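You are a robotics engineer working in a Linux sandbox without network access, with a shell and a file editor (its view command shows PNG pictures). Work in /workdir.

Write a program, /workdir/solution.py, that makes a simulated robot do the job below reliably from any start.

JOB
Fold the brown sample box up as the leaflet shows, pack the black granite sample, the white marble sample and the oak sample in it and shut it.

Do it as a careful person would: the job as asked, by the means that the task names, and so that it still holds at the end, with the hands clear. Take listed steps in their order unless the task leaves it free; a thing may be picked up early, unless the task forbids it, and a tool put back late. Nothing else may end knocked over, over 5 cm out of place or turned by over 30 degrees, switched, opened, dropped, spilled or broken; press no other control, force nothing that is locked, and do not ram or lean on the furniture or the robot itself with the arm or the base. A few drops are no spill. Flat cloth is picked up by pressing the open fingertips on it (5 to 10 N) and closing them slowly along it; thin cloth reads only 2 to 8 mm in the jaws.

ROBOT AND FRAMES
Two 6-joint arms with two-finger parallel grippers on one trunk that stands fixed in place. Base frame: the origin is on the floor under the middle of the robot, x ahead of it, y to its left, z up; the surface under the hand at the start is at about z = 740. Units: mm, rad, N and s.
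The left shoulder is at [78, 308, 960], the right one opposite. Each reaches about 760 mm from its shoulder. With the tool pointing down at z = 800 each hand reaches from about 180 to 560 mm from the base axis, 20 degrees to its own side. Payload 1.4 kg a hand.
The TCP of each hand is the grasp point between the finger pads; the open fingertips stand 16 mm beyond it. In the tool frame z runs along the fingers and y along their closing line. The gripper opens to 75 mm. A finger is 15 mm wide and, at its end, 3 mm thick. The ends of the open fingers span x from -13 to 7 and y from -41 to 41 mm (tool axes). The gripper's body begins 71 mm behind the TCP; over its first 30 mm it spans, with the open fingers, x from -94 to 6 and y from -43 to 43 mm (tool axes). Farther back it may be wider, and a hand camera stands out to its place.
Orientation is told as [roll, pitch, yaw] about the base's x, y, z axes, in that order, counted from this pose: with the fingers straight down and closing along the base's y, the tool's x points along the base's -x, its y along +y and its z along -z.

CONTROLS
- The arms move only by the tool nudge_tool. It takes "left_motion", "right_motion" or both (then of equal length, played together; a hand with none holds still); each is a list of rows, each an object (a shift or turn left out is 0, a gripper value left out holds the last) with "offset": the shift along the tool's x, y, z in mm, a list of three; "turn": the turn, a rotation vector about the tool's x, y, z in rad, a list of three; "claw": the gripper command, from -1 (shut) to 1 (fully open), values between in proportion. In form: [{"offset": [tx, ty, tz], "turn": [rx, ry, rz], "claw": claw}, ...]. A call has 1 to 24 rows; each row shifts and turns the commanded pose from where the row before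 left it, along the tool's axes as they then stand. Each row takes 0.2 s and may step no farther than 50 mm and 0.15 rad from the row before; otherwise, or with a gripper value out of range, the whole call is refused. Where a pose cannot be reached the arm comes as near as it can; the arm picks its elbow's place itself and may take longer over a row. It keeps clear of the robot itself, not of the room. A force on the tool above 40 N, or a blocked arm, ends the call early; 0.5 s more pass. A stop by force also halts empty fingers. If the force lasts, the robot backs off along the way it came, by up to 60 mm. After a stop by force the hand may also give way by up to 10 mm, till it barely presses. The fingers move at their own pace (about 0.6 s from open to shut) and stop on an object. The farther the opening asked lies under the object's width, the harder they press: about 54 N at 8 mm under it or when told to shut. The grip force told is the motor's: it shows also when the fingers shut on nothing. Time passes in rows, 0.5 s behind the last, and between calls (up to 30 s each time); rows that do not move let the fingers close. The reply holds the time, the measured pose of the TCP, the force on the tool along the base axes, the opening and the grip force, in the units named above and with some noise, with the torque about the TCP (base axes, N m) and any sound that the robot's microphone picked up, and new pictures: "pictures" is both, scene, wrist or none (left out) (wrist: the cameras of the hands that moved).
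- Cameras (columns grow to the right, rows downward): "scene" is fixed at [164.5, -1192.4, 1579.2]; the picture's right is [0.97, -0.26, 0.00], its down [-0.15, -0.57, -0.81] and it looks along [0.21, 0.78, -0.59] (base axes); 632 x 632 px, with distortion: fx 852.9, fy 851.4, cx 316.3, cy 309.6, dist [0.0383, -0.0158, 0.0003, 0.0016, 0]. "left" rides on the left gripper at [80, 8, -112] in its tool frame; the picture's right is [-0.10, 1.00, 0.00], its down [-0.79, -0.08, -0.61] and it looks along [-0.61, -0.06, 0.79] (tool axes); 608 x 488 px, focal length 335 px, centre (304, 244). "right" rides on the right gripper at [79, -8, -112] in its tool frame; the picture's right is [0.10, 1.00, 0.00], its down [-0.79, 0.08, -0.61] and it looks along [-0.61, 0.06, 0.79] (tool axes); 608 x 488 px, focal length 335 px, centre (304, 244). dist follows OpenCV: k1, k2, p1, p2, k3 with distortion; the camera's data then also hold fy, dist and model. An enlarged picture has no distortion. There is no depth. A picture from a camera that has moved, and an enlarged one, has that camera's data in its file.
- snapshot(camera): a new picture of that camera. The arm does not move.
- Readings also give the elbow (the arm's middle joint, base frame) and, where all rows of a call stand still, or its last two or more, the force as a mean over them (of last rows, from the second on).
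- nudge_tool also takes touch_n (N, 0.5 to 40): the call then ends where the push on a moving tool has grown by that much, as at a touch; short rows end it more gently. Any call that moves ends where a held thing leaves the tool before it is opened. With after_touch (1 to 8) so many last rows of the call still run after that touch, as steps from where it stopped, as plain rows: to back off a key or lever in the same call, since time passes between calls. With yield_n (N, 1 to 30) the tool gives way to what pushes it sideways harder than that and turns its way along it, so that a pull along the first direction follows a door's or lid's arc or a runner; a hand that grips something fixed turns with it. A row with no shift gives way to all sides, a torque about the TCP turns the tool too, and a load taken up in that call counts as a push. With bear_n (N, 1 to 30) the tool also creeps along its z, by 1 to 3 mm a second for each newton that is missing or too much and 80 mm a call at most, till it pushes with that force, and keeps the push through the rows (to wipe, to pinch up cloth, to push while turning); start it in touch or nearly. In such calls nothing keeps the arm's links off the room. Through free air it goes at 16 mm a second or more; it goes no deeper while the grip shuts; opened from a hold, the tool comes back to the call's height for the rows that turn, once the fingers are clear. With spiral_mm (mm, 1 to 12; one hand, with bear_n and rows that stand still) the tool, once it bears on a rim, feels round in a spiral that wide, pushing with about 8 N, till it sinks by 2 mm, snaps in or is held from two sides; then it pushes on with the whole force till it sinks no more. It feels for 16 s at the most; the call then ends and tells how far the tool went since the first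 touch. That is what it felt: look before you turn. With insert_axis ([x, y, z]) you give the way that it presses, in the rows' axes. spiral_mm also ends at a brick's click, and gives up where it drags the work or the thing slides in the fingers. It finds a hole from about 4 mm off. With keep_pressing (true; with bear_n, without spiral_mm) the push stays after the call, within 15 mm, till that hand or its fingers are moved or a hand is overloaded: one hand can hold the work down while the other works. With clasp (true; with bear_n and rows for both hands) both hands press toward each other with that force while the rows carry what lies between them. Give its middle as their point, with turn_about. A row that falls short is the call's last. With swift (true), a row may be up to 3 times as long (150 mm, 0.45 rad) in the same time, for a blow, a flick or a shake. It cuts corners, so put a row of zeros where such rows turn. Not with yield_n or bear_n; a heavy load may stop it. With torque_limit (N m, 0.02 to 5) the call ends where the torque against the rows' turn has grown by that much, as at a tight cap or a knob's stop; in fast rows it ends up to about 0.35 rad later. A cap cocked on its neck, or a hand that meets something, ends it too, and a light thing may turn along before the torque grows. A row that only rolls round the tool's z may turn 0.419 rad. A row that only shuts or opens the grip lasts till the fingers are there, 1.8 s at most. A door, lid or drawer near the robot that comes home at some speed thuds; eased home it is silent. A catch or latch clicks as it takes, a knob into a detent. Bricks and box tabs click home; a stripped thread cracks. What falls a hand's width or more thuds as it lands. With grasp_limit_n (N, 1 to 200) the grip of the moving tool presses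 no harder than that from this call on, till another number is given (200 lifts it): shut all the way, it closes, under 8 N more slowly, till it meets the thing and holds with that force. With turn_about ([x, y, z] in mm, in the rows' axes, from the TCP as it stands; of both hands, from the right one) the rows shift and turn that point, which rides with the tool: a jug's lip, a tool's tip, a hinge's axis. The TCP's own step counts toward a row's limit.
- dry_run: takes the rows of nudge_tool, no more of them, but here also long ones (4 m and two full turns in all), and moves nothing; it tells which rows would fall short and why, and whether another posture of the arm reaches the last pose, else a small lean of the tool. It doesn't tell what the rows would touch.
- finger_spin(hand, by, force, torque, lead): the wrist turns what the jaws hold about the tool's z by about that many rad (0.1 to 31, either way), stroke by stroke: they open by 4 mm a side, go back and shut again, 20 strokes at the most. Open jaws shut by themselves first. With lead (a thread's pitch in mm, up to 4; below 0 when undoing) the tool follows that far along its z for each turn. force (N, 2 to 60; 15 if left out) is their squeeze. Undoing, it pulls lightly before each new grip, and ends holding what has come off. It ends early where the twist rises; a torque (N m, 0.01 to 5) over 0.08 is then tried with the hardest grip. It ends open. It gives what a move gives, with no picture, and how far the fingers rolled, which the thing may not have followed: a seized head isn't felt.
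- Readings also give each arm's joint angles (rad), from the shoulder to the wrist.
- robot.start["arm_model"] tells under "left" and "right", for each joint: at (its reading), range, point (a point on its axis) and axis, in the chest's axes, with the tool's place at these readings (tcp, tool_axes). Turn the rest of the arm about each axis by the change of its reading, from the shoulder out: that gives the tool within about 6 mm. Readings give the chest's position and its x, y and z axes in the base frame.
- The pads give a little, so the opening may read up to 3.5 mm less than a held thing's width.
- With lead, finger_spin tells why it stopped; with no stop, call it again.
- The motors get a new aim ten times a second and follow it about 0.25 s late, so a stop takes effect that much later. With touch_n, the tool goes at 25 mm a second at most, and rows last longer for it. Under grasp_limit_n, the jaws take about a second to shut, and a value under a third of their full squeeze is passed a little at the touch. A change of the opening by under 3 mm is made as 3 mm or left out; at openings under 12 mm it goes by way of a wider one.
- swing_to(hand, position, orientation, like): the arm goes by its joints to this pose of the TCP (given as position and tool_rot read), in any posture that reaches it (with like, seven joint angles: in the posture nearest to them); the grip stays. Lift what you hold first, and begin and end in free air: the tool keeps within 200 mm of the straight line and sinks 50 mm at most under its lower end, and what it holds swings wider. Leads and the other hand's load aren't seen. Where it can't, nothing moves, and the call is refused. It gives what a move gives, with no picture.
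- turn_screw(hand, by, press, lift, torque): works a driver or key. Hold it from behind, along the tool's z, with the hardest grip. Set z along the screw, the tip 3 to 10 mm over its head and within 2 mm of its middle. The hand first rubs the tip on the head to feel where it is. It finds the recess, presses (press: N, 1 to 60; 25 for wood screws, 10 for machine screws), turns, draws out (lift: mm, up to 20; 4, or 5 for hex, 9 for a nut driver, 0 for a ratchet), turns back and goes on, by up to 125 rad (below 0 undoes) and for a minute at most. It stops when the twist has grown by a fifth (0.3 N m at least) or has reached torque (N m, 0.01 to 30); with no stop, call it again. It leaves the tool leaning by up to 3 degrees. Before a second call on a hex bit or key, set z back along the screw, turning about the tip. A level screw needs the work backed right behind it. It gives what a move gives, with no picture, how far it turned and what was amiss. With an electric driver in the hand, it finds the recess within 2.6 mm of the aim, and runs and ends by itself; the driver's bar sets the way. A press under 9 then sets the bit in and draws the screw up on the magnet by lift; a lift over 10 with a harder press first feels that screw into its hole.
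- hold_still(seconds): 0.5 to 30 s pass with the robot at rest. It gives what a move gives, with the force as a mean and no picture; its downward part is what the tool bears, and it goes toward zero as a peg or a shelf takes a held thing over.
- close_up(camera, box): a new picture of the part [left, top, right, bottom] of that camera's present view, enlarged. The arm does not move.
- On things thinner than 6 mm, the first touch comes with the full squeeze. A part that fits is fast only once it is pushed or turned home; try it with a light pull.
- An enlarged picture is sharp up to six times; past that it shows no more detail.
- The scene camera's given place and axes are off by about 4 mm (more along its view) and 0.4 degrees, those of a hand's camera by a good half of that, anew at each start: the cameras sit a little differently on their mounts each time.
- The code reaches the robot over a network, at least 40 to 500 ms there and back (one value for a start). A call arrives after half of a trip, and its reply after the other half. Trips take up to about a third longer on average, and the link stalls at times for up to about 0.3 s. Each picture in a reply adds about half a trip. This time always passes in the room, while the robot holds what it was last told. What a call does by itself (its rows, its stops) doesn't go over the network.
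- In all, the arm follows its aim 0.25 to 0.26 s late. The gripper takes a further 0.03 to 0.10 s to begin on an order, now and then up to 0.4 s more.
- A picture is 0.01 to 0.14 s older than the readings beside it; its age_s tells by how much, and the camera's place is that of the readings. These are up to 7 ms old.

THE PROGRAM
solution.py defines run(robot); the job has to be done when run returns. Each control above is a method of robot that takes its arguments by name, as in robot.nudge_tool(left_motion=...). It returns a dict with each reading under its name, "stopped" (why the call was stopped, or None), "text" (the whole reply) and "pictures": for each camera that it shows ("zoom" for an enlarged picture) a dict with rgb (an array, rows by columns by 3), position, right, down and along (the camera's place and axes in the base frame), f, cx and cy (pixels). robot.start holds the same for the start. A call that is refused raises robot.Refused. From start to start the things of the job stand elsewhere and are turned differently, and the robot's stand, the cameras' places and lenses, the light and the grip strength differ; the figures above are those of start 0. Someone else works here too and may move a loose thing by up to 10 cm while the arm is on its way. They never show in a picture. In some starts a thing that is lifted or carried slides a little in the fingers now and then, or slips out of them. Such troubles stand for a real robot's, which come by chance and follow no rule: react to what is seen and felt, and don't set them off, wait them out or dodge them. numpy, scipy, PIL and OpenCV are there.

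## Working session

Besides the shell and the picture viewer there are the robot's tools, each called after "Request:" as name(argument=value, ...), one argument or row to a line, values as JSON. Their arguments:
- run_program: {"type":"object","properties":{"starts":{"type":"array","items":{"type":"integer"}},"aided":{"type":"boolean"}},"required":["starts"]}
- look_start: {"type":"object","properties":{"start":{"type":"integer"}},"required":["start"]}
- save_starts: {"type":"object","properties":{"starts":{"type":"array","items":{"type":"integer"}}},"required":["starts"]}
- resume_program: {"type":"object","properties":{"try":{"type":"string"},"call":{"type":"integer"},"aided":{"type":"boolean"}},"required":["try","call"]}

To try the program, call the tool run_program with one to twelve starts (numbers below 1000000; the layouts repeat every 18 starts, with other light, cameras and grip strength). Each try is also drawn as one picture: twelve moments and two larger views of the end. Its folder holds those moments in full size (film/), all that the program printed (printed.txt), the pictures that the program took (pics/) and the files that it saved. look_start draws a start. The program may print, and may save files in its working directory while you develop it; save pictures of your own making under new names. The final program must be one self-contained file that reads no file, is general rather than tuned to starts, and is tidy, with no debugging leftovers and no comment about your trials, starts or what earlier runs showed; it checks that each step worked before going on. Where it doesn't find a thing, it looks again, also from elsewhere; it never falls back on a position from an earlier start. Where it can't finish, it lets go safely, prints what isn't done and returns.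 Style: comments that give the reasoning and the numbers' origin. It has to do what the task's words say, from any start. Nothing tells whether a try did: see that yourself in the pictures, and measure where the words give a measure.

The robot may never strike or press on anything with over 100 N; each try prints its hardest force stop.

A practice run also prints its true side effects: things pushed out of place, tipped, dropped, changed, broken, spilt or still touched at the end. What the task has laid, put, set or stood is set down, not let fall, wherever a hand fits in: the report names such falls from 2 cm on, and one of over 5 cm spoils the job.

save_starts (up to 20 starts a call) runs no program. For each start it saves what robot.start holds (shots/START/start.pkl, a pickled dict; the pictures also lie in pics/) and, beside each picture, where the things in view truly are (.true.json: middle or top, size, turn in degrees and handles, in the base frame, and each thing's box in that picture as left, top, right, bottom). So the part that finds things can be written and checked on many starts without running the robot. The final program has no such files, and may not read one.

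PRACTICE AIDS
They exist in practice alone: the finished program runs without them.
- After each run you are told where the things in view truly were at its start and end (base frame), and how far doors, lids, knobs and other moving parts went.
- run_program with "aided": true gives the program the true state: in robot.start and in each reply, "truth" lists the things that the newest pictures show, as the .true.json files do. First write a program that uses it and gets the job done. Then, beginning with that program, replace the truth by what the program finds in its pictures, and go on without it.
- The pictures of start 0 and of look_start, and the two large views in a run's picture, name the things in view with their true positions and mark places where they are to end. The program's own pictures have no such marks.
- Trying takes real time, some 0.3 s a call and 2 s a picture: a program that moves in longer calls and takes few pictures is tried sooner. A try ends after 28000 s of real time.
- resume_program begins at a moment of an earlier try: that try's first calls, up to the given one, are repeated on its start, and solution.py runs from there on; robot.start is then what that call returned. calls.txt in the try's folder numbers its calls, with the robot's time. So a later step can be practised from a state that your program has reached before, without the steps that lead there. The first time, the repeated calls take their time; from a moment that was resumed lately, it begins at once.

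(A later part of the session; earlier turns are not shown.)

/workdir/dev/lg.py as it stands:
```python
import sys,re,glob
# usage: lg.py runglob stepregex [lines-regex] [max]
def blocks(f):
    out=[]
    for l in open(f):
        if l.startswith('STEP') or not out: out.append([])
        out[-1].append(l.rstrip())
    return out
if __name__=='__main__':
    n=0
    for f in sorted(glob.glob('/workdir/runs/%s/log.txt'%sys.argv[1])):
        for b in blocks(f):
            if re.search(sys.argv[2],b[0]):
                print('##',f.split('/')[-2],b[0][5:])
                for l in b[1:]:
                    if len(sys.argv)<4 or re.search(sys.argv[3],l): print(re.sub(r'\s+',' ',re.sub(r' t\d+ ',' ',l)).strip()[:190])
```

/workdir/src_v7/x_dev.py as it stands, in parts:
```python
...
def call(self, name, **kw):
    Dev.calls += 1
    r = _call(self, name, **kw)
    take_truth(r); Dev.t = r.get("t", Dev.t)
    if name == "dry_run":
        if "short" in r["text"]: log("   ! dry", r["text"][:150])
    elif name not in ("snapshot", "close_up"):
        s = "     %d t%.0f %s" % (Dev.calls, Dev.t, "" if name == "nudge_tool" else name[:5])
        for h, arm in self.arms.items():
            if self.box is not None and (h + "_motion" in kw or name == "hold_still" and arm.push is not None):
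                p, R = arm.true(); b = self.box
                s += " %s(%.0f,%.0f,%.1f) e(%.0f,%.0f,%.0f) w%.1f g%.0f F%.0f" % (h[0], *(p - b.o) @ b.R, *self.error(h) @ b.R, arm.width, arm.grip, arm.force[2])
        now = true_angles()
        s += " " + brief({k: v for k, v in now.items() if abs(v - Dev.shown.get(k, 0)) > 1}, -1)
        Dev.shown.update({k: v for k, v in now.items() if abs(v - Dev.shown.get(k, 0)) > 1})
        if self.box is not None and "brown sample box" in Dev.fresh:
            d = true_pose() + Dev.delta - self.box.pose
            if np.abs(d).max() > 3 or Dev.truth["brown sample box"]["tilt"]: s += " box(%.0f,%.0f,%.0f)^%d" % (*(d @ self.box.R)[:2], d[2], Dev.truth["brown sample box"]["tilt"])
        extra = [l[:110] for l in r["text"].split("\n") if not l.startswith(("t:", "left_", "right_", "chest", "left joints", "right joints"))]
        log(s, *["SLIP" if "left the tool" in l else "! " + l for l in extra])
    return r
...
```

```bash
cd /workdir && sed -i 's/ ! stops so far: [0-9]*, the hardest at [0-9]* N//' runs/068*/log.txt; sed -i 's/"left joints", "right joints"))\]/"left joints", "right joints", "stops so far"))]/' src/x_dev.py; for n in 34 21 27 19 35; do python3 dev/lg.py 068_start$n 'front wall' | awk '/stance/{c++} c==1' | awk '/^##/{exit} 1' | awk '/glance/{g=1;n=0} /stance/||(g&&++n>4)' | awk '/FAILED|look/{exit} 1' | sed 's/stopped in row.*limit at/STOP/; s/(the readings.*//' | head -19 | cut -c1-125; echo; done
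```

```text
stance left 55
352 l(-50,192,7.1) e(-2,-0,0) w0.0 g38 F3 box(3,-2,0)^0
353 l(-47,120,76.9) e(1,44,51) w60.3 g0 F1 front59 top38 inner13 box(3,-2,0)^0
354 l(-46,67,41.7) e(2,-9,16) w36.5 g4 F13 front87 top82 inner23 fs88 ffe93 ns92 nfe111 box(3,-2,0)^0
355 l(-47,67,42.5) e(1,-6,7) w39.8 g1 F7 box(3,-2,0)^0
356 l(-47,67,42.9) e(1,-6,6) w39.8 g1 F9 box(3,-2,0)^0
357 l(-47,67,42.9) e(1,-5,6) w39.8 g1 F9 box(3,-2,0)^0
358 l(-46,67,42.5) e(2,-5,6) w39.8 g1 F14 nfe109 box(3,-2,0)^0
359 l(-47,69,44.6) e(1,-7,30) w19.4 g16 F13 front91 top42 inner80 fs86 ffe95 nfe106 box(3,-2,0)^0
360 l(-49,82,56.3) e(-1,4,10) w9.2 g0 F-0 front74 top50 inner55 fs83 ffe88 ns83 nfe87 box(3,-2,0)^0 SLIP
361 l(-49,82,55.4) e(-1,4,9) w9.2 g0 F7 r(11,-83,2.1) e(1,-0,1) w59.9 g0 F19 top52 box(3,-2,0)^0
362 l(-49,81,52.4) e(-1,3,9) w9.2 g0 F17 front72 top60 inner49 fs86 ns86 box(3,-2,0)^0
363 l(-50,81,49.7) e(-2,3,7) w9.4 g1 F27 front69 top78 inner35 fs89 ns89 nfe88 box(3,-2,0)^0
364 l(-52,81,48.8) e(-3,3,6) w19.6 g0 F26 front65 top77 inner39 box(3,-2,0)^0
365 l(-51,83,53.5) e(-3,5,7) w20.3 g0 F-2 top63 inner52 fs88 ns88 box(3,-2,0)^0
366 l(-51,82,54.1) e(-3,4,7) w8.5 g0 F-2 front60 top62 nfe86 box(3,-2,0)^0
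367 l(-51,79,50.1) e(-3,1,7) w8.5 g0 F17 top63 inner56 fs90 ns90 nfe88 box(3,-2,0)^0
368 l(-53,79,49.0) e(-5,1,6) w8.5 g0 F26 top66 inner53
369 l(-55,78,48.5) e(-7,1,6) w19.6 g0 F27

stance left 32
344 l(-49,191,7.2) e(-1,-1,0) w0.0 g44 F3
345 l(-48,123,77.5) e(-0,47,51) w59.4 g0 F2 front55 top42 inner13
346 l(-46,74,38.9) e(2,-2,13) w36.4 g0 F13 front91 top41 inner81 fs84 ffe93 ns84 nfe93
347 l(-47,73,37.0) e(2,-1,4) w40.5 g1 F5 front90 inner85 ffe92 nfe92
348 l(-44,72,26.5) e(4,-3,-5) w40.6 g1 F8 front88 inner97 ffe89 nfe89
349 l(-48,73,27.4) e(0,-3,12) w16.3 g1 F3 front90 top49 inner114 fs87 ns87 SLIP
350 l(-47,74,26.5) e(1,-2,11) w16.4 g1 F10 r(15,-86,0.5) e(1,-0,1) w59.8 g0 F18
351 l(-47,77,27.1) e(1,-2,-1) w8.1 g55 F-1 top56 inner123 SLIP
352 l(-47,77,27.1) e(1,-1,-1) w8.1 g55 F-5 r(16,-86,0.8) e(2,0,2) w59.8 g0 F18
353 l(-47,76,26.3) e(1,-2,1) w8.1 g56 F17 top57
354 l(-48,76,25.4) e(-0,-2,1) w8.2 g56 F25 inner121
355 l(-49,77,24.1) e(-1,-1,-0) w19.9 g0 F26 top69 inner106
356 l(-47,75,28.1) e(1,-3,-0) w20.4 g1 F-4 front89 top56 inner104
357 l(-47,77,28.2) e(1,-1,-0) w9.5 g4 F0 front90 top59 inner119
358 l(-48,77,26.2) e(0,-1,1) w9.4 g4 F3 top64 inner115 SLIP
359 l(-48,77,25.1) e(-0,-1,-0) w9.4 g4 F14 r(16,-86,0.8) e(1,-0,2) w59.8 g0 F18
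360 l(-47,76,22.2) e(1,-2,-2) w9.7 g5 F26 top82 inner98 fs89 ns89 ! heard: click, click
361 l(-50,84,24.3) e(-2,6,-0) w33.7 g0 F-2 top88 inner91

stance left 61
395 l(-51,192,4.9) e(-3,0,-2) w0.0 g44 F2
396 l(-46,122,77.4) e(2,46,51) w59.7 g0 F3 front56 top46 inner8 back3 box(1,-1,1)^3
397 l(-45,68,38.6) e(4,-8,13) w36.5 g1 F8 front91 top85 inner24 back-0 fs90 ffe97 ns92 nfe103
398 l(-46,69,39.6) e(2,-6,7) w39.5 g1 F6
399 l(-46,69,39.7) e(2,-5,6) w39.9 g1 F8
400 l(-46,69,38.1) e(2,-4,4) w39.9 g2 F12 inner27 nfe101
401 l(-48,79,11.0) e(-0,5,-21) w39.9 g2 F7 front89 top97 inner61 ffe90 ns91 nfe90
402 l(-48,76,15.8) e(-0,0,1) w16.3 g0 F-1 top70 inner108 ns88 SLIP
403 l(-45,76,20.2) e(3,0,5) w16.3 g0 F6 r(-5,-100,2.9) e(0,-1,-1) w59.7 g0 F18
404 l(-45,79,21.9) e(3,1,-0) w10.6 g10 F-1 inner107
405 l(-45,79,20.4) e(4,1,1) w10.3 g10 F19
406 l(-45,78,18.8) e(3,0,1) w10.3 g10 F28
407 l(-47,80,20.3) e(1,2,2) w20.1 g0 F27
408 l(-46,81,26.9) e(3,3,5) w20.5 g0 F-2
409 l(-45,79,27.1) e(3,1,5) w10.3 g8 F-0
410 l(-47,77,23.7) e(1,-1,5) w9.5 g23 F18 front90
411 l(-46,77,27.6) e(2,-1,10) w8.7 g57 F4 inner110 SLIP
412 l(-47,77,22.7) e(1,-0,5) w8.7 g56 F29 r(-6,-100,2.7) e(-0,-0,-1) w59.7 g0 F20

stance left 104
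376 l(-51,194,5.3) e(-3,2,-2) w0.0 g42 F2
377 l(-49,120,76.2) e(-1,44,50) w59.5 g0 F2 front67 top34 inner7 fs82 ffe85 box(-2,-2,-0)^1
378 l(-46,73,32.6) e(2,-3,7) w36.3 g0 F7 front90 top87 inner41 fs89 ffe93 ns89 nfe93
379 l(-46,76,29.4) e(2,-1,3) w40.6 g1 F5 front88 top97 inner40 ffe90 nfe90
380 l(-48,74,30.2) e(-0,-2,15) w17.1 g10 F8 inner62
381 l(-47,75,35.7) e(1,-3,4) w14.6 g38 F-0 top89 inner73 back2 box(-2,-2,-0)^2
382 l(-48,75,31.6) e(0,-3,3) w13.9 g54 F15 top84 inner80 back-0
383 l(-48,74,31.9) e(0,-4,4) w13.3 g31 F26 top82 inner85
384 l(-47,76,30.9) e(1,-2,3) w20.1 g0 F2 ! STOP 49 N 

stance left 105
380 l(-54,191,5.0) e(-6,-1,-2) w0.0 g42 F2
381 l(-50,122,78.3) e(-2,46,52) w60.0 g0 F2 front58 top40 inner13 fs82 ffe82
382 l(-45,66,42.5) e(3,-10,17) w36.5 g1 F12 front91 top73 inner30 fs88 ffe101 ns92 nfe115
383 l(-46,66,43.3) e(2,-7,7) w39.6 g0 F8
384 l(-46,66,43.5) e(2,-6,6) w39.6 g1 F8
385 l(-46,66,43.6) e(2,-6,6) w39.6 g1 F11 nfe114
386 l(-46,65,43.6) e(2,-6,6) w39.6 g1 F13
387 l(-48,70,45.4) e(0,-6,30) w17.5 g15 F13 top35 inner96 fs87 ffe96 nfe101
388 l(-49,75,47.6) e(-1,-3,0) w8.2 g56 F-0 top38 inner127 ffe90 nfe90 SLIP
389 l(-48,77,47.6) e(0,-1,0) w7.9 g54 F-1 r(2,-94,2.9) e(1,1,1) w60.2 g0 F20 top43
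390 l(-47,76,46.5) e(1,-2,2) w7.9 g54 F18 top44 inner126
391 l(-50,75,45.7) e(-2,-3,2) w7.9 g54 F26 top46
392 l(-49,74,30.7) e(-1,-4,-13) w19.9 g0 F2 front89 top66 inner97 ns88 ! STOP 67 N 
```

```bash
cd /workdir && wc -l src/*.py && ls runs | tail -20
```

```text
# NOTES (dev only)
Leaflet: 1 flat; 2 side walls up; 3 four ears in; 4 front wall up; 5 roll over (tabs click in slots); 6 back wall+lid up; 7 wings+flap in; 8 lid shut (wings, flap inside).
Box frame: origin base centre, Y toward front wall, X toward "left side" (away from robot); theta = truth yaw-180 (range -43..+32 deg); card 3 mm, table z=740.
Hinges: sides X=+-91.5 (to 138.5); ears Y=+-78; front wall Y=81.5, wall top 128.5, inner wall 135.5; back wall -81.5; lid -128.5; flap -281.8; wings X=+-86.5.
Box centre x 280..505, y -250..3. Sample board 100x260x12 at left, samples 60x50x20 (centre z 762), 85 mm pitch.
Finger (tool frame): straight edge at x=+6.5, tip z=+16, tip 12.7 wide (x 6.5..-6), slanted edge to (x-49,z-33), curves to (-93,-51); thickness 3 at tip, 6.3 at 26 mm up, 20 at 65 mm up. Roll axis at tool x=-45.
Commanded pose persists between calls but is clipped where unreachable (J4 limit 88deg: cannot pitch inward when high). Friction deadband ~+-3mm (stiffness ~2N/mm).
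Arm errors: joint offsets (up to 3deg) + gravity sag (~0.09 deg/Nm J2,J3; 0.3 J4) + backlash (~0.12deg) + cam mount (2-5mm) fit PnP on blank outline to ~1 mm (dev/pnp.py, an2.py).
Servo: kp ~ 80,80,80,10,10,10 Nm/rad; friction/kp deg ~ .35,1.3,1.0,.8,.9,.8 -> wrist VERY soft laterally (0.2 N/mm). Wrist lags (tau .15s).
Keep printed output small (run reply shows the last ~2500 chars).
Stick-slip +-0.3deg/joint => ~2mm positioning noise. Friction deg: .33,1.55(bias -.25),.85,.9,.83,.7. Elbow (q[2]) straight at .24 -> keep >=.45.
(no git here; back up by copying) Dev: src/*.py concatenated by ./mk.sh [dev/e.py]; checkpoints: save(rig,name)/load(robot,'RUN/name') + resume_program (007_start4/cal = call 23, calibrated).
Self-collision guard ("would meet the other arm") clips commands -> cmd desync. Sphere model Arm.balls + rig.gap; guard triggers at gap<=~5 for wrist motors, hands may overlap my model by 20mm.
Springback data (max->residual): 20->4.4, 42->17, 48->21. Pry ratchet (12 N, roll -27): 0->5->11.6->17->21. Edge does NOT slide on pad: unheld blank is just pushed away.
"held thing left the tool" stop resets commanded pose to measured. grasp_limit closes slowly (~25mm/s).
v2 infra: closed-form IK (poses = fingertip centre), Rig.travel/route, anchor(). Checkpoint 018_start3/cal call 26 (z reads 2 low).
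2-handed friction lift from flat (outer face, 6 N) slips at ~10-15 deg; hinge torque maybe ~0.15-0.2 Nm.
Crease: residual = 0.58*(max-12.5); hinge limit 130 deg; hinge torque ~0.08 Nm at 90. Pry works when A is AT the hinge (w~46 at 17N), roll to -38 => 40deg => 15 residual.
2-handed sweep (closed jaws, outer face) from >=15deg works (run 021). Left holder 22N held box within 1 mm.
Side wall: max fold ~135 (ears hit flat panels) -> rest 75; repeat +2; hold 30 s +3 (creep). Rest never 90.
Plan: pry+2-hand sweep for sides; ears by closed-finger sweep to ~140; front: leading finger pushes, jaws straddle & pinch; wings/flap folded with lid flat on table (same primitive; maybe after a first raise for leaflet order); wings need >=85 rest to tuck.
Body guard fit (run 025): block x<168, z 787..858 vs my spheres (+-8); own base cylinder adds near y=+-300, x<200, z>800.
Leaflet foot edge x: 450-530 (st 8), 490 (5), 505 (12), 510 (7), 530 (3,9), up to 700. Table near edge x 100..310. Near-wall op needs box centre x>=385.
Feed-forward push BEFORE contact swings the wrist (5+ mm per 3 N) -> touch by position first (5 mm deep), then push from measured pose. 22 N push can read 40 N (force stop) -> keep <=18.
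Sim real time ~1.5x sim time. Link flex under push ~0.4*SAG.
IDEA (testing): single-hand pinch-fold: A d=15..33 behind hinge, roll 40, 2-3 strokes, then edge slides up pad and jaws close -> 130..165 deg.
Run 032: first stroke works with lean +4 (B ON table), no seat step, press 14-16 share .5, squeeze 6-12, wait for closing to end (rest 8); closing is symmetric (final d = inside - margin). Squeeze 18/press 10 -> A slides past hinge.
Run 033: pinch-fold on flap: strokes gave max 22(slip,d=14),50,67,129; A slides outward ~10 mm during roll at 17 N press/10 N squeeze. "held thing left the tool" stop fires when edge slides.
Run 034: SINGLE-HAND stroke() WORKS: flap 2 strokes -> 141 (rest 78); side 3 strokes -> 135 (rest 72). Edge slides on pad when rel angle >~34 (mu~0.6). First stroke needs tilt<=10..15 (far edge x<=500). ckpt 034_start16/farside call 101.
Run 035: flap reaches >=160 (d=36 too big: B slips past edge -> use d<=30). Ear sweep works (138-153 -> rest 75-84) but lowers side rest by ~8 and can jam if side is pushed past 90 (push far out/low). A stop seems to reset BOTH hands' commands.
   77 src/a_geo.py
  180 src/b_arm.py
  173 src/c_rig.py
   79 src/d_box.py
  239 src/e_vis.py
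  153 src/f_survey.py
   86 src/g_room.py
  104 src/h_track.py
   94 src/k_stance.py
   70 src/l_site.py
  361 src/m_moves.py
   47 src/n_pack.py
   81 src/w_flow.py
  144 src/x_dev.py
 1888 total
065_start18
065_start21
065_start23
065_start26
065_start27
065_start32
065_start34
065_start35
066_start32
067_start18
067_start21
067_start23
067_start26
067_start27
068_start19
068_start21
068_start27
068_start28
068_start34
068_start35
```

```bash
cd /workdir && cat src/a_geo.py src/b_arm.py src/c_rig.py src/d_box.py
```

```text
import collections
import math
import re

import cv2
import numpy as np
from scipy.ndimage import map_coordinates
from scipy.optimize import least_squares
from scipy.spatial.transform import Rotation

A = np.array
DOWN = np.diag([-1.0, 1.0, -1.0])
HANDS = ("left", "right")
EX, EY, EZ = np.eye(3)


def rv(v):
    """Rotation matrix of a rotation vector."""
    x, y, z = v
    a = math.sqrt(x * x + y * y + z * z)
    if a < 1e-12:
        return np.eye(3)
    K = A([[0, -z, y], [z, 0, -x], [-y, x, 0]]) / a
    return np.eye(3) + math.sin(a) * K + (1 - math.cos(a)) * K @ K


def logr(R):
    """Rotation vector of a rotation matrix."""
    w = A([R[2, 1] - R[1, 2], R[0, 2] - R[2, 0], R[1, 0] - R[0, 1]]) / 2
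    s, c = math.sqrt(w @ w), (R[0, 0] + R[1, 1] + R[2, 2] - 1) / 2
    if c < -0.99:
        return Rotation.from_matrix(R).as_rotvec()
    return w if s < 1e-9 else w * math.atan2(s, c) / s


def Rx(deg):
    return rv(EX * math.radians(deg))


def Ry(deg):
    return rv(EY * math.radians(deg))


def Rz(deg):
    return rv(EZ * math.radians(deg))


def from_rpy(rpy):
    return Rotation.from_euler("xyz", rpy).as_matrix() @ DOWN


def to_rpy(R):
    return Rotation.from_matrix(R @ DOWN).as_euler("xyz")


def unit(v):
    return v / (np.linalg.norm(v, axis=-1, keepdims=True) + 1e-12)


def sind(deg):
    return math.sin(math.radians(deg))


def cosd(deg):
    return math.cos(math.radians(deg))


def cross(a, b):
    return a[..., [1, 2, 0]] * b[..., [2, 0, 1]] - a[..., [2, 0, 1]] * b[..., [1, 2, 0]]


def rots(axis, deg):
    return Rotation.from_rotvec(np.radians(deg)[..., None] * axis).as_matrix()


def pose_grid(*ranges):
    return np.stack(np.meshgrid(*ranges, indexing="ij"), -1).reshape(-1, len(ranges)).astype(float)


# ---------------------------------------------------------------- one arm
JOINTS = [0, 1, 3, 4, 5, 6]  # the third reading is a dummy
# Link lengths, from robot.start["arm_model"] turned to all-zero readings.
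SHOULDER_OUT, SHOULDER_Z, UPPER, FORE, FORE_BEND, WRIST = 20.0, 960.0, 264.0, 252.24, 0.2402, 74.0
ROLL_OFFSET, HAND, TIP = 44.0, 182.3, 16.0
KP = A([80, 80, 80, 10, 10, 10.0])
STICK = np.radians([0.35, 0.5, 0.45, 0.8, 0.8, 0.75])
STICK_PER_NM = np.radians([0, 0.09, 0.09, 0.38, 0.2, 0])
DROOP = np.radians([0, -0.1, 0, 0, 0, 0])
BACKLASH = np.radians([0.14, 0.05, 0.04, 0.06, 0.10, 0.09])
SAG = np.radians([0, 0.08, 0.1, 0.25, 0.3, 0.1])
MASS = A([1.5, 1.0, 0.45, 0.4, 0.8])
LINK_RADII = A([36.0] * 5 + [46] + [40] + [35] * 5 + [45] + [38, 36, 36])
HAND_BALLS = A([[-44, 0, -181, 34], [-44, 0, -151, 30], [-44, 0, -121, 30]]
               + [[x, y, -94, 13] for x in (-84, -45, -4) for y in (-31, 0, 31)]
               + [[5, 3, -133, 10], [30, 5, -132, 8], [55, 7, -131, 8], [84, 8, -133, 18]], float)
FINGER_BALLS = A([[0, 1, -4, 4], [-4, 2, -16, 8], [-12, 3, -36, 13], [-6, 8, -64, 13], [-36, 8, -60, 14], [-62, 9, -73, 11],
                  [-84, 9, -76, 10]], float)


def dot(a, b):
    return (a * b).sum(-1)


class Arm:
    """Kinematics; poses are those of the point midway between the fingertips. All of it takes stacks of poses."""

    def __init__(self, name, start):
        self.name, self.side = name, 1 if name == "left" else -1
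        self.base = A([60.0, 300.0 * self.side, SHOULDER_Z])
        self.lim = A(start["arm_model"][name]["range"])[JOINTS]
        self.lim[2, 0] = 0.45
        cam = start["pictures"][name]
        R = from_rpy(start[name + "_tool_rot"])
        self.cam_p = R.T @ (cam["position"] - A(start[name + "_position"])) - TIP * EZ
        U, _, V = np.linalg.svd(R.T @ np.c_[cam["right"], cam["down"], cam["along"]])
        self.cam_R, self.f, self.centre = U @ V, cam["f"], A([cam["cx"], cam["cy"]])
        self.shape = cam["rgb"].shape[:2]
        self.cal, self.cast = np.zeros(21), np.zeros(2)
        self.lag = np.zeros(6)
        self.q = A(start["arm_model"][name]["at"])[JOINTS]
        self.claw = 1.0
        self.read(start)
        self.resync()

    def resync(self):
        self.cmd, self.aim, self.way, self.flex = self.q.copy(), self.q.copy(), np.zeros(6), np.zeros(6)
        self.trim = np.zeros((2, 6))
        self.synced, self.push = False, None

    def chain(self, q):
        """Tip, tool axes, and each joint's point and axis."""
        s = -self.side
        q = [q[..., i, None] for i in range(6)]
        out = np.cos(s * q[0]) * EX + np.sin(s * q[0]) * EY
        ey = np.cos(s * q[0]) * EY - np.sin(s * q[0]) * EX

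        def way(a):
            return out * np.sin(a) + EZ * np.cos(a)
        pitch = q[1] + q[2] + q[3]
        P1 = self.base + SHOULDER_OUT * out
        P2 = P1 + UPPER * way(q[1])
        P3 = P2 + FORE * way(q[1] + q[2] - FORE_BEND)
        P4 = P3 + WRIST * way(pitch)
        ex = way(pitch + math.pi / 2)
        z = s * np.cos(q[4]) * ey + np.sin(q[4]) * way(pitch)
        x = ex * np.cos(q[5]) + s * cross(z, ex) * np.sin(q[5])
        return (P4 + ROLL_OFFSET * x + HAND * z, np.stack([x, cross(z, x), z], -1),
                np.stack([self.base + 0 * out, P1, P2, P3, P4, P4], -2), np.stack([s * EZ + 0 * out, ey, ey, ey, s * ex, s * z], -2))

    def fk(self, q):
        return self.chain(q)[:2]

    def jac(self, q):
        p, R, P, W = self.chain(q)
        return np.vstack([cross(W, p - P).T, W.T])

    def weight(self, q):
        """The torques (N m) of the links' weight."""
        p, R, P, W = self.chain(q)
        com = np.concatenate([(P[..., 1:5, :] + P[..., 2:6, :]) / 2, (p + R @ [-44, 0, -116])[..., None, :]], -2)
        above = np.triu(np.ones((6, 6)))[:, 1:] * MASS * 9.81e-3
        d = above @ com - above.sum(1)[:, None] * P
        return W[..., 1] * d[..., 0] - W[..., 0] * d[..., 1]

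    def bend(self, q, cal=None):
        """What the true joint angles have over the read ones: offsets, and sag under the links' weight."""
        cal = self.cal if cal is None else cal
        return cal[:6] + SAG * self.weight(q) * (1 + cal[[12, 12, 13, 14, 14, 14]])

    def true(self, q=None, cal=None):
        """The pose that the fingertips truly have at these readings, or now."""
        q = self.q + self.lag - self.flex if q is None else q
        cal = self.cal if cal is None else cal
        p, R = self.fk(q + self.bend(q, cal))
        stand = rv(cal[18:])
        return self.base + cal[15:18] + (p - self.base) @ stand.T, stand @ R

    def camera(self, p, R, cal=None):
        cal = self.cal if cal is None else cal
        return p + R @ (self.cam_p + cal[6:9]), R @ rv(cal[9:12]) @ self.cam_R

    def ik(self, p, R):
        """Joint readings that truly give this pose, and how far (rad) they keep from their limits."""
        s, stand = -self.side, rv(self.cal[18:])
        x, z = R[..., 0] @ stand, R[..., 2] @ stand
        w = (p - self.base - self.cal[15:18]) @ stand - ROLL_OFFSET * x - HAND * z
        az = np.arctan2(w[..., 1], w[..., 0])[..., None]
        out, ey = np.cos(az) * EX + np.sin(az) * EY, np.cos(az) * EY - np.sin(az) * EX
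        pitch = np.arctan2(dot(z, out), z[..., 2]) % (2 * math.pi)
        ex = out * np.cos(pitch)[..., None] - EZ * np.sin(pitch)[..., None]
        r, h = dot(w, out) - SHOULDER_OUT - WRIST * np.sin(pitch), w[..., 2] - WRIST * np.cos(pitch)
        c = (r * r + h * h - UPPER ** 2 - FORE ** 2) / (2 * UPPER * FORE)
        elbow = np.arccos(np.clip(c, -1, 1))
        q1 = np.arctan2(r, h) - np.arctan2(FORE * np.sin(elbow), UPPER + FORE * np.cos(elbow))
        q = np.stack([s * az[..., 0], q1, elbow + FORE_BEND, pitch - q1 - elbow - FORE_BEND,
                      np.arccos(np.clip(s * dot(z, ey), -1, 1)), np.arctan2(s * dot(cross(z, ex), x), dot(ex, x))], -1)
        q = q - self.bend(q - self.cal[:6])
        return q, np.minimum(q - self.lim[:, 0], self.lim[:, 1] - q).min(-1) - np.maximum(c - 1, 0)

    def balls(self, q, width):
        """The arm as spheres (centres, radii): links, wrist motors, gripper, camera, fingers."""
        p, R, P, W = self.chain(q + self.cal[:6])
        P = [P[..., i, None, :] for i in range(6)]
        fore, t = P[3] - P[2], np.linspace(0, 1, 7)[:, None]
        knee = P[3] - 245 / FORE * (fore * math.cos(FORE_BEND) + cross(W[..., 2, None, :], fore) * math.sin(FORE_BEND))
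        motor = W[..., 4, None, :] * self.side
        finger = FINGER_BALLS + [0, width / 2, 0, 0]
        hand = np.vstack([HAND_BALLS * [1, self.side, 1, 1], finger, finger * [1, -1, 1, 1]])
        C = np.concatenate([P[1] + t[1:] * (P[2] - P[1]), knee + t * (P[3] - knee), (P[3] + P[4]) / 2 + 20 * motor,
                            P[4] + 39 * motor, P[4] + 64 * motor, hand[:, :3] @ np.swapaxes(R, -1, -2) + p[..., None, :]], -2)
        return C, np.r_[LINK_RADII, hand[:, 3]]

    def read(self, reply):
        # The pose is told more finely than the joint angles, so it refines them.
        q = A(reply[self.name + "_joint angles"])[JOINTS]
        p, R = self.fk(q)
        told = from_rpy(reply[self.name + "_tool_rot"])
        w = A([1, 1, 1, 500, 500, 500.0]) / 0.25
        e = np.r_[A(reply[self.name + "_position"]) + TIP * told[:, 2] - p, logr(told @ R.T)] * w
        J = self.jac(q) * w[:, None]
        q = q + np.linalg.solve(J.T @ J + np.eye(6) / 0.001 ** 2, J.T @ e)
        self.lag = np.clip(self.lag - (q - self.q), -BACKLASH, BACKLASH)
        self.q = q
        self.width = reply[self.name + "_grip_width"]
        self.grip = reply[self.name + "_finger_force"]
        self.force = A(reply[self.name + "_wrist_force"])

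    def tip(self):
        return self.true()[0]

    def load(self, q, push):
        """Joint torques (N m) with which the tip pushes so (N, and N mm)."""
        return np.zeros(6) if push is None else self.jac(q)[:len(push)].T @ push * 1e-3

    def command(self, q, push):
        """Joint command that brings the joints to q against their friction while the tip pushes."""
        torque = self.load(q, push)
        flex = 0.4 * SAG * torque
        self.way = np.clip(self.way + (q + flex - self.aim - self.flex) / np.radians(0.06), -1, 1)
        self.aim, self.flex = q, flex
        stick = STICK + STICK_PER_NM * np.abs(torque - self.weight(q))
        trim = (self.trim[0] * (1 - self.way) + self.trim[1] * (1 + self.way)) / 2
        cmd = q + flex + self.way * stick + trim + DROOP + torque / KP
        return np.clip(cmd, self.lim[:, 0] - [0, 0, 0.12, 0, 0, 0] + 0.01, self.lim[:, 1] - 0.01)

    def rows(self, q, claw):
        """The rows of nudge_tool that lead from each of these joint commands to the next."""
        p, R = self.fk(q)
        p = p - TIP * R[..., 2]
        return [{"offset": ((p[k + 1] - p[k]) @ R[k]).tolist(), "turn": logr(R[k].T @ R[k + 1]).tolist(), "claw": float(claw)}
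                for k in range(len(q) - 1)]

    def learn(self):
        """At rest in free air: what a joint lacks of its aim it will lack again nearby, when it goes the same way."""
        lack = np.clip(self.aim - self.q, -0.015, 0.015)
        self.trim += np.outer([1, 1], lack) * np.where(np.outer([-1, 1], self.way) > -0.5, 1, 0.3)
        self.aim = self.aim - lack


# ---------------------------------------------------------------- both arms
TABLE = 740.0


def block(centre, half, R=np.eye(3)):
    return A(centre, float), A(half, float), R


PLATE = block([-20, 0, 822], [194, 450, 42])  # what the arms stand on, as far out as dry_run keeps the hands from it


PACE = A([400, 400, 400, 300, 250, 250])


def claw_of(width):
    return width / 37.5 - 1


def other(h):
    return "left" if h == "right" else "right"


class Failed(Exception):
    pass


class Moved(Exception):
    pass


class Rig:
    def __init__(self, robot):
        self.robot = robot
        self.arms = {h: Arm(h, robot.start) for h in HANDS}
        self.blocks = []
        self.rng = np.random.default_rng(0)
        self.box = self.firm = self.clear = None
        self.samples, self.packed, self.tries = {}, {}, collections.Counter()
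        self.clicked = self.rechecked = False

    def call(self, name, **kw):
        r = getattr(self.robot, name)(**kw)
        if "left_position" in r:
            for arm in self.arms.values():
                arm.read(r)
            self.clicked |= "click" in r["text"]
        return r

    def anchor(self, h):
        """Rows are relative to a commanded pose that is never told; swing_to sets it outright."""
        arm = self.arms[h]
        q = arm.q.copy()
        p, R = arm.fk(q)
        try:
            self.call("swing_to", hand=h, position=(p - TIP * R[:, 2]).tolist(), orientation=to_rpy(R).tolist(),
                      like=np.insert(q, 2, 0).tolist())
        except self.robot.Refused:
            return
        arm.resync()
        arm.cmd, arm.synced = q, True

    def play(self, tracks, rest=1, holding=False, **kw):
        """tracks: hand -> list of (joints, claw, push), one a row. Tells whether all of it was played."""
        n = max(len(t) for t in tracks.values()) + rest
        tracks = {h: list(t) + [t[-1]] * (n - len(t)) for h, t in tracks.items()}
        cmds = {}
        for h, t in tracks.items():
            arm = self.arms[h]
            cmds[h] = A([arm.cmd] + [arm.command(q, f) for q, c, f in t])
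            arm.cmd, arm.claw, arm.push = cmds[h][-1], *t[-1][1:]
        rows, step_of = {h: [] for h in tracks}, []
        for i in range(n):
            for parts in range(1, 99):
                new = {h: self.arms[h].rows(np.linspace(q[i], q[i + 1], parts + 1), tracks[h][i][1]) for h, q in cmds.items()}
                if all(np.linalg.norm(r["offset"]) < 48 and np.linalg.norm(r["turn"]) < 0.145 for rs in new.values() for r in rs):
                    break
            step_of += [i] * parts
            for h in tracks:
                rows[h] += new[h]
        size = math.ceil(len(step_of) / math.ceil(len(step_of) / 24))
        for i in range(0, len(step_of), size):
            r = self.call("nudge_tool", **{h + "_motion": rs[i:i + size] for h, rs in rows.items()}, **kw)
            if r["stopped"] or "out of reach" in r["text"]:
                pressing = {h: [(arm.aim, arm.claw, arm.push)] for h, arm in self.arms.items() if arm.push is not None}
                for arm in self.arms.values():
                    arm.resync()
                if "left the tool" not in r["text"]:
                    raise Failed("the move was cut short")
                if holding:
                    return False
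                row = re.search(r"in row (\d+)", r["text"])
                k = step_of[min(i + (int(row[1]) - 1 if row else size), len(step_of) - 1)]
                return self.play(pressing | {h: t[k:] for h, t in tracks.items()}, rest=0, **kw)
        return True

    def line(self, h, poses, step=8.0, claw=None, push=None):
        """Track that takes the fingertips in straight lines through poses [(tip, R), ...]."""
        arm = self.arms[h]
        p, R = arm.true(arm.aim)
        claw = arm.claw if claw is None else claw
        ps, Rs = [], []
        for p1, R1 in poses:
            w = logr(R1 @ R.T)
            n = max(1, math.ceil(max(np.linalg.norm(p1 - p), np.linalg.norm(w) * 200) / step - 0.01))
            ps += [p + (p1 - p) * k / n for k in range(1, n + 1)]
            Rs += [rv(w * k / n) @ R for k in range(1, n + 1)]
            p, R = A(p1, float), R1
        q = arm.ik(A(ps), A(Rs))[0]
        return [(qk, claw, push) for qk in np.clip(q, arm.lim[:, 0], arm.lim[:, 1])]

    def go(self, h, p, R, step=8.0, claw=None, push=None, **kw):
        return self.play({h: self.line(h, [(A(p, float), R)], step, claw, push)}, **kw)

    def gap(self, h, q, width, others=None, blocks=(), fingers=True, fixed=True):
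        """Least distance from the arm at q to the other arm (at others: joints and width), the plate and the blocks."""
        C, r = self.arms[h].balls(q, width)
        mate = self.arms[other(h)]
        out = np.full(C.shape[:-2], 999.0)
        for qo, wo in [(mate.aim, mate.width)] if others is None else others:
            Co, ro = mate.balls(qo, wo)
            d2 = dot(C, C)[..., None] + dot(Co, Co)[..., None, :] - 2 * C @ np.swapaxes(Co, -1, -2)
            out = np.minimum(out, (np.sqrt(np.maximum(d2, 0)) - r[:, None] - ro).min((-1, -2)) - 20)
        n = None if fingers else -2 * len(FINGER_BALLS)
        if fixed:
            shoulder = np.maximum(np.abs(C[..., 13:, :] - self.arms[h].base + 35 * EZ) - 45 * EZ, 0)
            out = np.minimum(out, (np.sqrt(dot(shoulder, shoulder)) - r[13:]).min(-1) - 75)
        for k, (centre, half, R) in enumerate([PLATE, *self.blocks, *blocks] if fixed else []):
            part = slice(6, n if k > len(self.blocks) else None)
            d = np.maximum(np.abs((C[..., part, :] - centre) @ R) - half, 0)
            out = np.minimum(out, (np.sqrt(dot(d, d)) - r[part]).min(-1))
        return out

    def routes(self, h, goal, width, blocks=()):
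        """Joint paths to goal that keep 12 mm clear, or as clear as its ends: straight, or by random via points."""
        arm = self.arms[h]
        start = arm.aim
        blocks = [block([0, 0, TABLE - 20], [2000, 2000, 45]), *blocks]
        need = min(12, self.gap(h, A([start, goal]), width, blocks=blocks).min() - 2)

        def free(a, b):
            t = np.linspace(0, 1, 24)[:, None, None]
            return self.gap(h, a + t * (b - a), width, blocks=blocks).min(0) >= need
        if free(start[None], goal[None])[0]:
            yield [goal]
        for spread in (0.2, 0.35, 0.5, 0.7):
            t = self.rng.uniform(0, 1, (60, 1))
            via = np.clip(start + t * (goal - start) + self.rng.normal(0, spread, (60, 6)), arm.lim[:, 0] + 0.1, arm.lim[:, 1] - 0.1)
            first, second = via[free(start[None], via)], via[free(via, goal[None])]
            options = [[a, goal] for a in first if (a == second).all(1).any()]
            if not options and len(second):
                options = [[a, b, goal] for a in first[:12] for b in second[free(a[None], second)]]
            yield from sorted(options, key=lambda o: np.linalg.norm(np.diff([start] + o, axis=0) * PACE, axis=1).sum())[:3]

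    def travel(self, h, goal, claw=None, blocks=(), rest=1):
        arm = self.arms[h]
        claw = arm.claw if claw is None else claw
        if not arm.synced:
            self.anchor(h)
        arm.trim *= 0.5
        for route in self.routes(h, goal, max(arm.width, (claw + 1) * 37.5), blocks):
            path = [arm.aim]
            for q in route:
                path += list(np.linspace(path[-1], q, 2 + int((np.abs(q - path[-1]) * PACE).max() / 35))[1:])
            few = A([arm.cmd] + path[:0:-math.ceil(len(path) / 24)][::-1])
            if "fall short" not in self.call("dry_run", **{h + "_motion": arm.rows(few, claw)})["text"]:
                return self.play({h: [(q, claw, None) for q in path[1:]]}, rest=rest)
        raise Failed("no free way for the %s arm" % h)

    def error(self, h):
        arm = self.arms[h]
        return arm.tip() - arm.true(arm.aim)[0]


# ---------------------------------------------------------------- the box
# Box frame: origin on the table under the middle of the base, y toward the front wall, x away from the robot.
CARD = 3.0
SHAPES = {  # name: parent, middle of the crease, way out from it, outline; all as they lie in the flat blank
    "base": (None, (0, 0), (0, 1), [(-91.5, -81.5), (91.5, -81.5), (91.5, 81.5), (-91.5, 81.5)]),
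    "front": ("base", (0, 81.5), (0, 1), [(-92.5, 81.5), (92.5, 81.5), (92.5, 128.5), (-92.5, 128.5)]),
    "top": ("front", (0, 128.5), (0, 1), [(-88.2, 128.5), (88.2, 128.5), (88.2, 135.5), (-88.2, 135.5)]),
    "inner": ("top", (0, 135.5), (0, 1), [(-88.2, 135.5), (88.2, 135.5), (85.4, 181.3), (-85.4, 181.3)]),
    "back": ("base", (0, -81.5), (0, -1), [(-91, -128.5), (91, -128.5), (91, -81.5), (-91, -81.5)]),
    "lid": ("back", (0, -128.5), (0, -1), [(-86.8, -281.8), (86.8, -281.8), (86.8, -128.5), (-86.8, -128.5)]),
    "flap": ("lid", (0, -281.8), (0, -1), [(-70, -319.6), (70, -319.6), (81.5, -281.8), (-81.5, -281.8)]),
    "far side": ("base", (91.5, 0), (1, 0), [(91.5, -78.5), (138, -78.5), (138, 78.5), (91.5, 78.5)]),
    "far front ear": ("far side", (115, 78), (0, 1), [(94.6, 78), (136, 78), (136, 119), (126, 138.8), (94.6, 138.8)]),
    "far back ear": ("far side", (115, -78), (0, -1), [(94.6, -131.5), (126, -131.5), (136, -112.5), (136, -78), (94.6, -78)]),
    "far wing": ("lid", (86.5, -205), (1, 0), [(86.5, -275), (125, -259.8), (125, -177.3), (119.3, -165.6), (110.3, -150.5),
                                               (102, -140.5), (93.3, -135.2), (86.5, -135)]),
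}
for _name, (_parent, _at, _out, _outline) in list(SHAPES.items()):
    if "far" in _name:
        SHAPES[_name.replace("far", "near")] = (_parent.replace("far", "near"), (-_at[0], _at[1]), (-_out[0], _out[1]),
                                                [(-x, y) for x, y in _outline[::-1]])


class Panel:
    """A panel's own axes: u out from its crease, v along the crease, w the way it folds (the face inside the box)."""

    def __init__(self, name):
        self.parent, at, out, outline = SHAPES[name]
        self.at = A([*at, CARD / 2])
        self.axes = np.c_[A([*out, 0.0]), A([-out[1], out[0], 0.0]), EZ]
        self.outline = (A(outline) - at) @ self.axes[:2, :2]
        self.lo, self.hi = self.outline.min(0), self.outline.max(0)
        self.length = self.hi[0]


PANELS = {name: Panel(name) for name in SHAPES}
NAMES = list(PANELS)
SIDES, WINGS = ("far side", "near side"), ("far wing", "near wing")
EARS = ("far back ear", "near back ear", "far front ear", "near front ear")
LATCHED = {"front": 89.4, "top": 88, "inner": 91.5, "far side": 89, "near side": 89, "far front ear": 90, "near front ear": 90}


class Box:
    """Where the box stands (x, y, turn in degrees) and how far each crease is folded."""

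    def __init__(self, pose, angles=None):
        self.pose = A(pose, float)
        self.angles = {name: 0.0 for name in PANELS} | (angles or {})
        self.o, self.R = A([pose[0], pose[1], TABLE]), Rz(pose[2])
        self.frames = {}
        for name, panel in PANELS.items():
            if panel.parent:
                o, R = self.frames[panel.parent]
                parent = PANELS[panel.parent]
                o, R = o + R @ ((panel.at - parent.at) @ parent.axes), R @ parent.axes.T
            else:
                o, R = self.o + panel.at, self.R
            self.frames[name] = o, R @ panel.axes @ Ry(-self.angles[name])
        self.origins, self.axes = (A(part) for part in zip(*self.frames.values()))

    def folded(self, angles):
        return Box(self.pose, self.angles | angles)

    def at(self, x, y, z=0.0):
        return self.o + self.R @ [x, y, z]

    def on(self, name, u, v=0.0, w=0.0):
        o, R = self.frames[name]
        return o + R @ [u, v, w]

    def blocks(self, without=()):
        """The panels that stand up from the table."""
        out = []
        for name, panel in PANELS.items():
            if name not in without and self.on(name, panel.length)[2] > TABLE + 8:
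                out.append(block(self.on(name, *(panel.lo + panel.hi) / 2), [*(panel.hi - panel.lo) / 2, CARD / 2], self.frames[name][1]))
        return out
```

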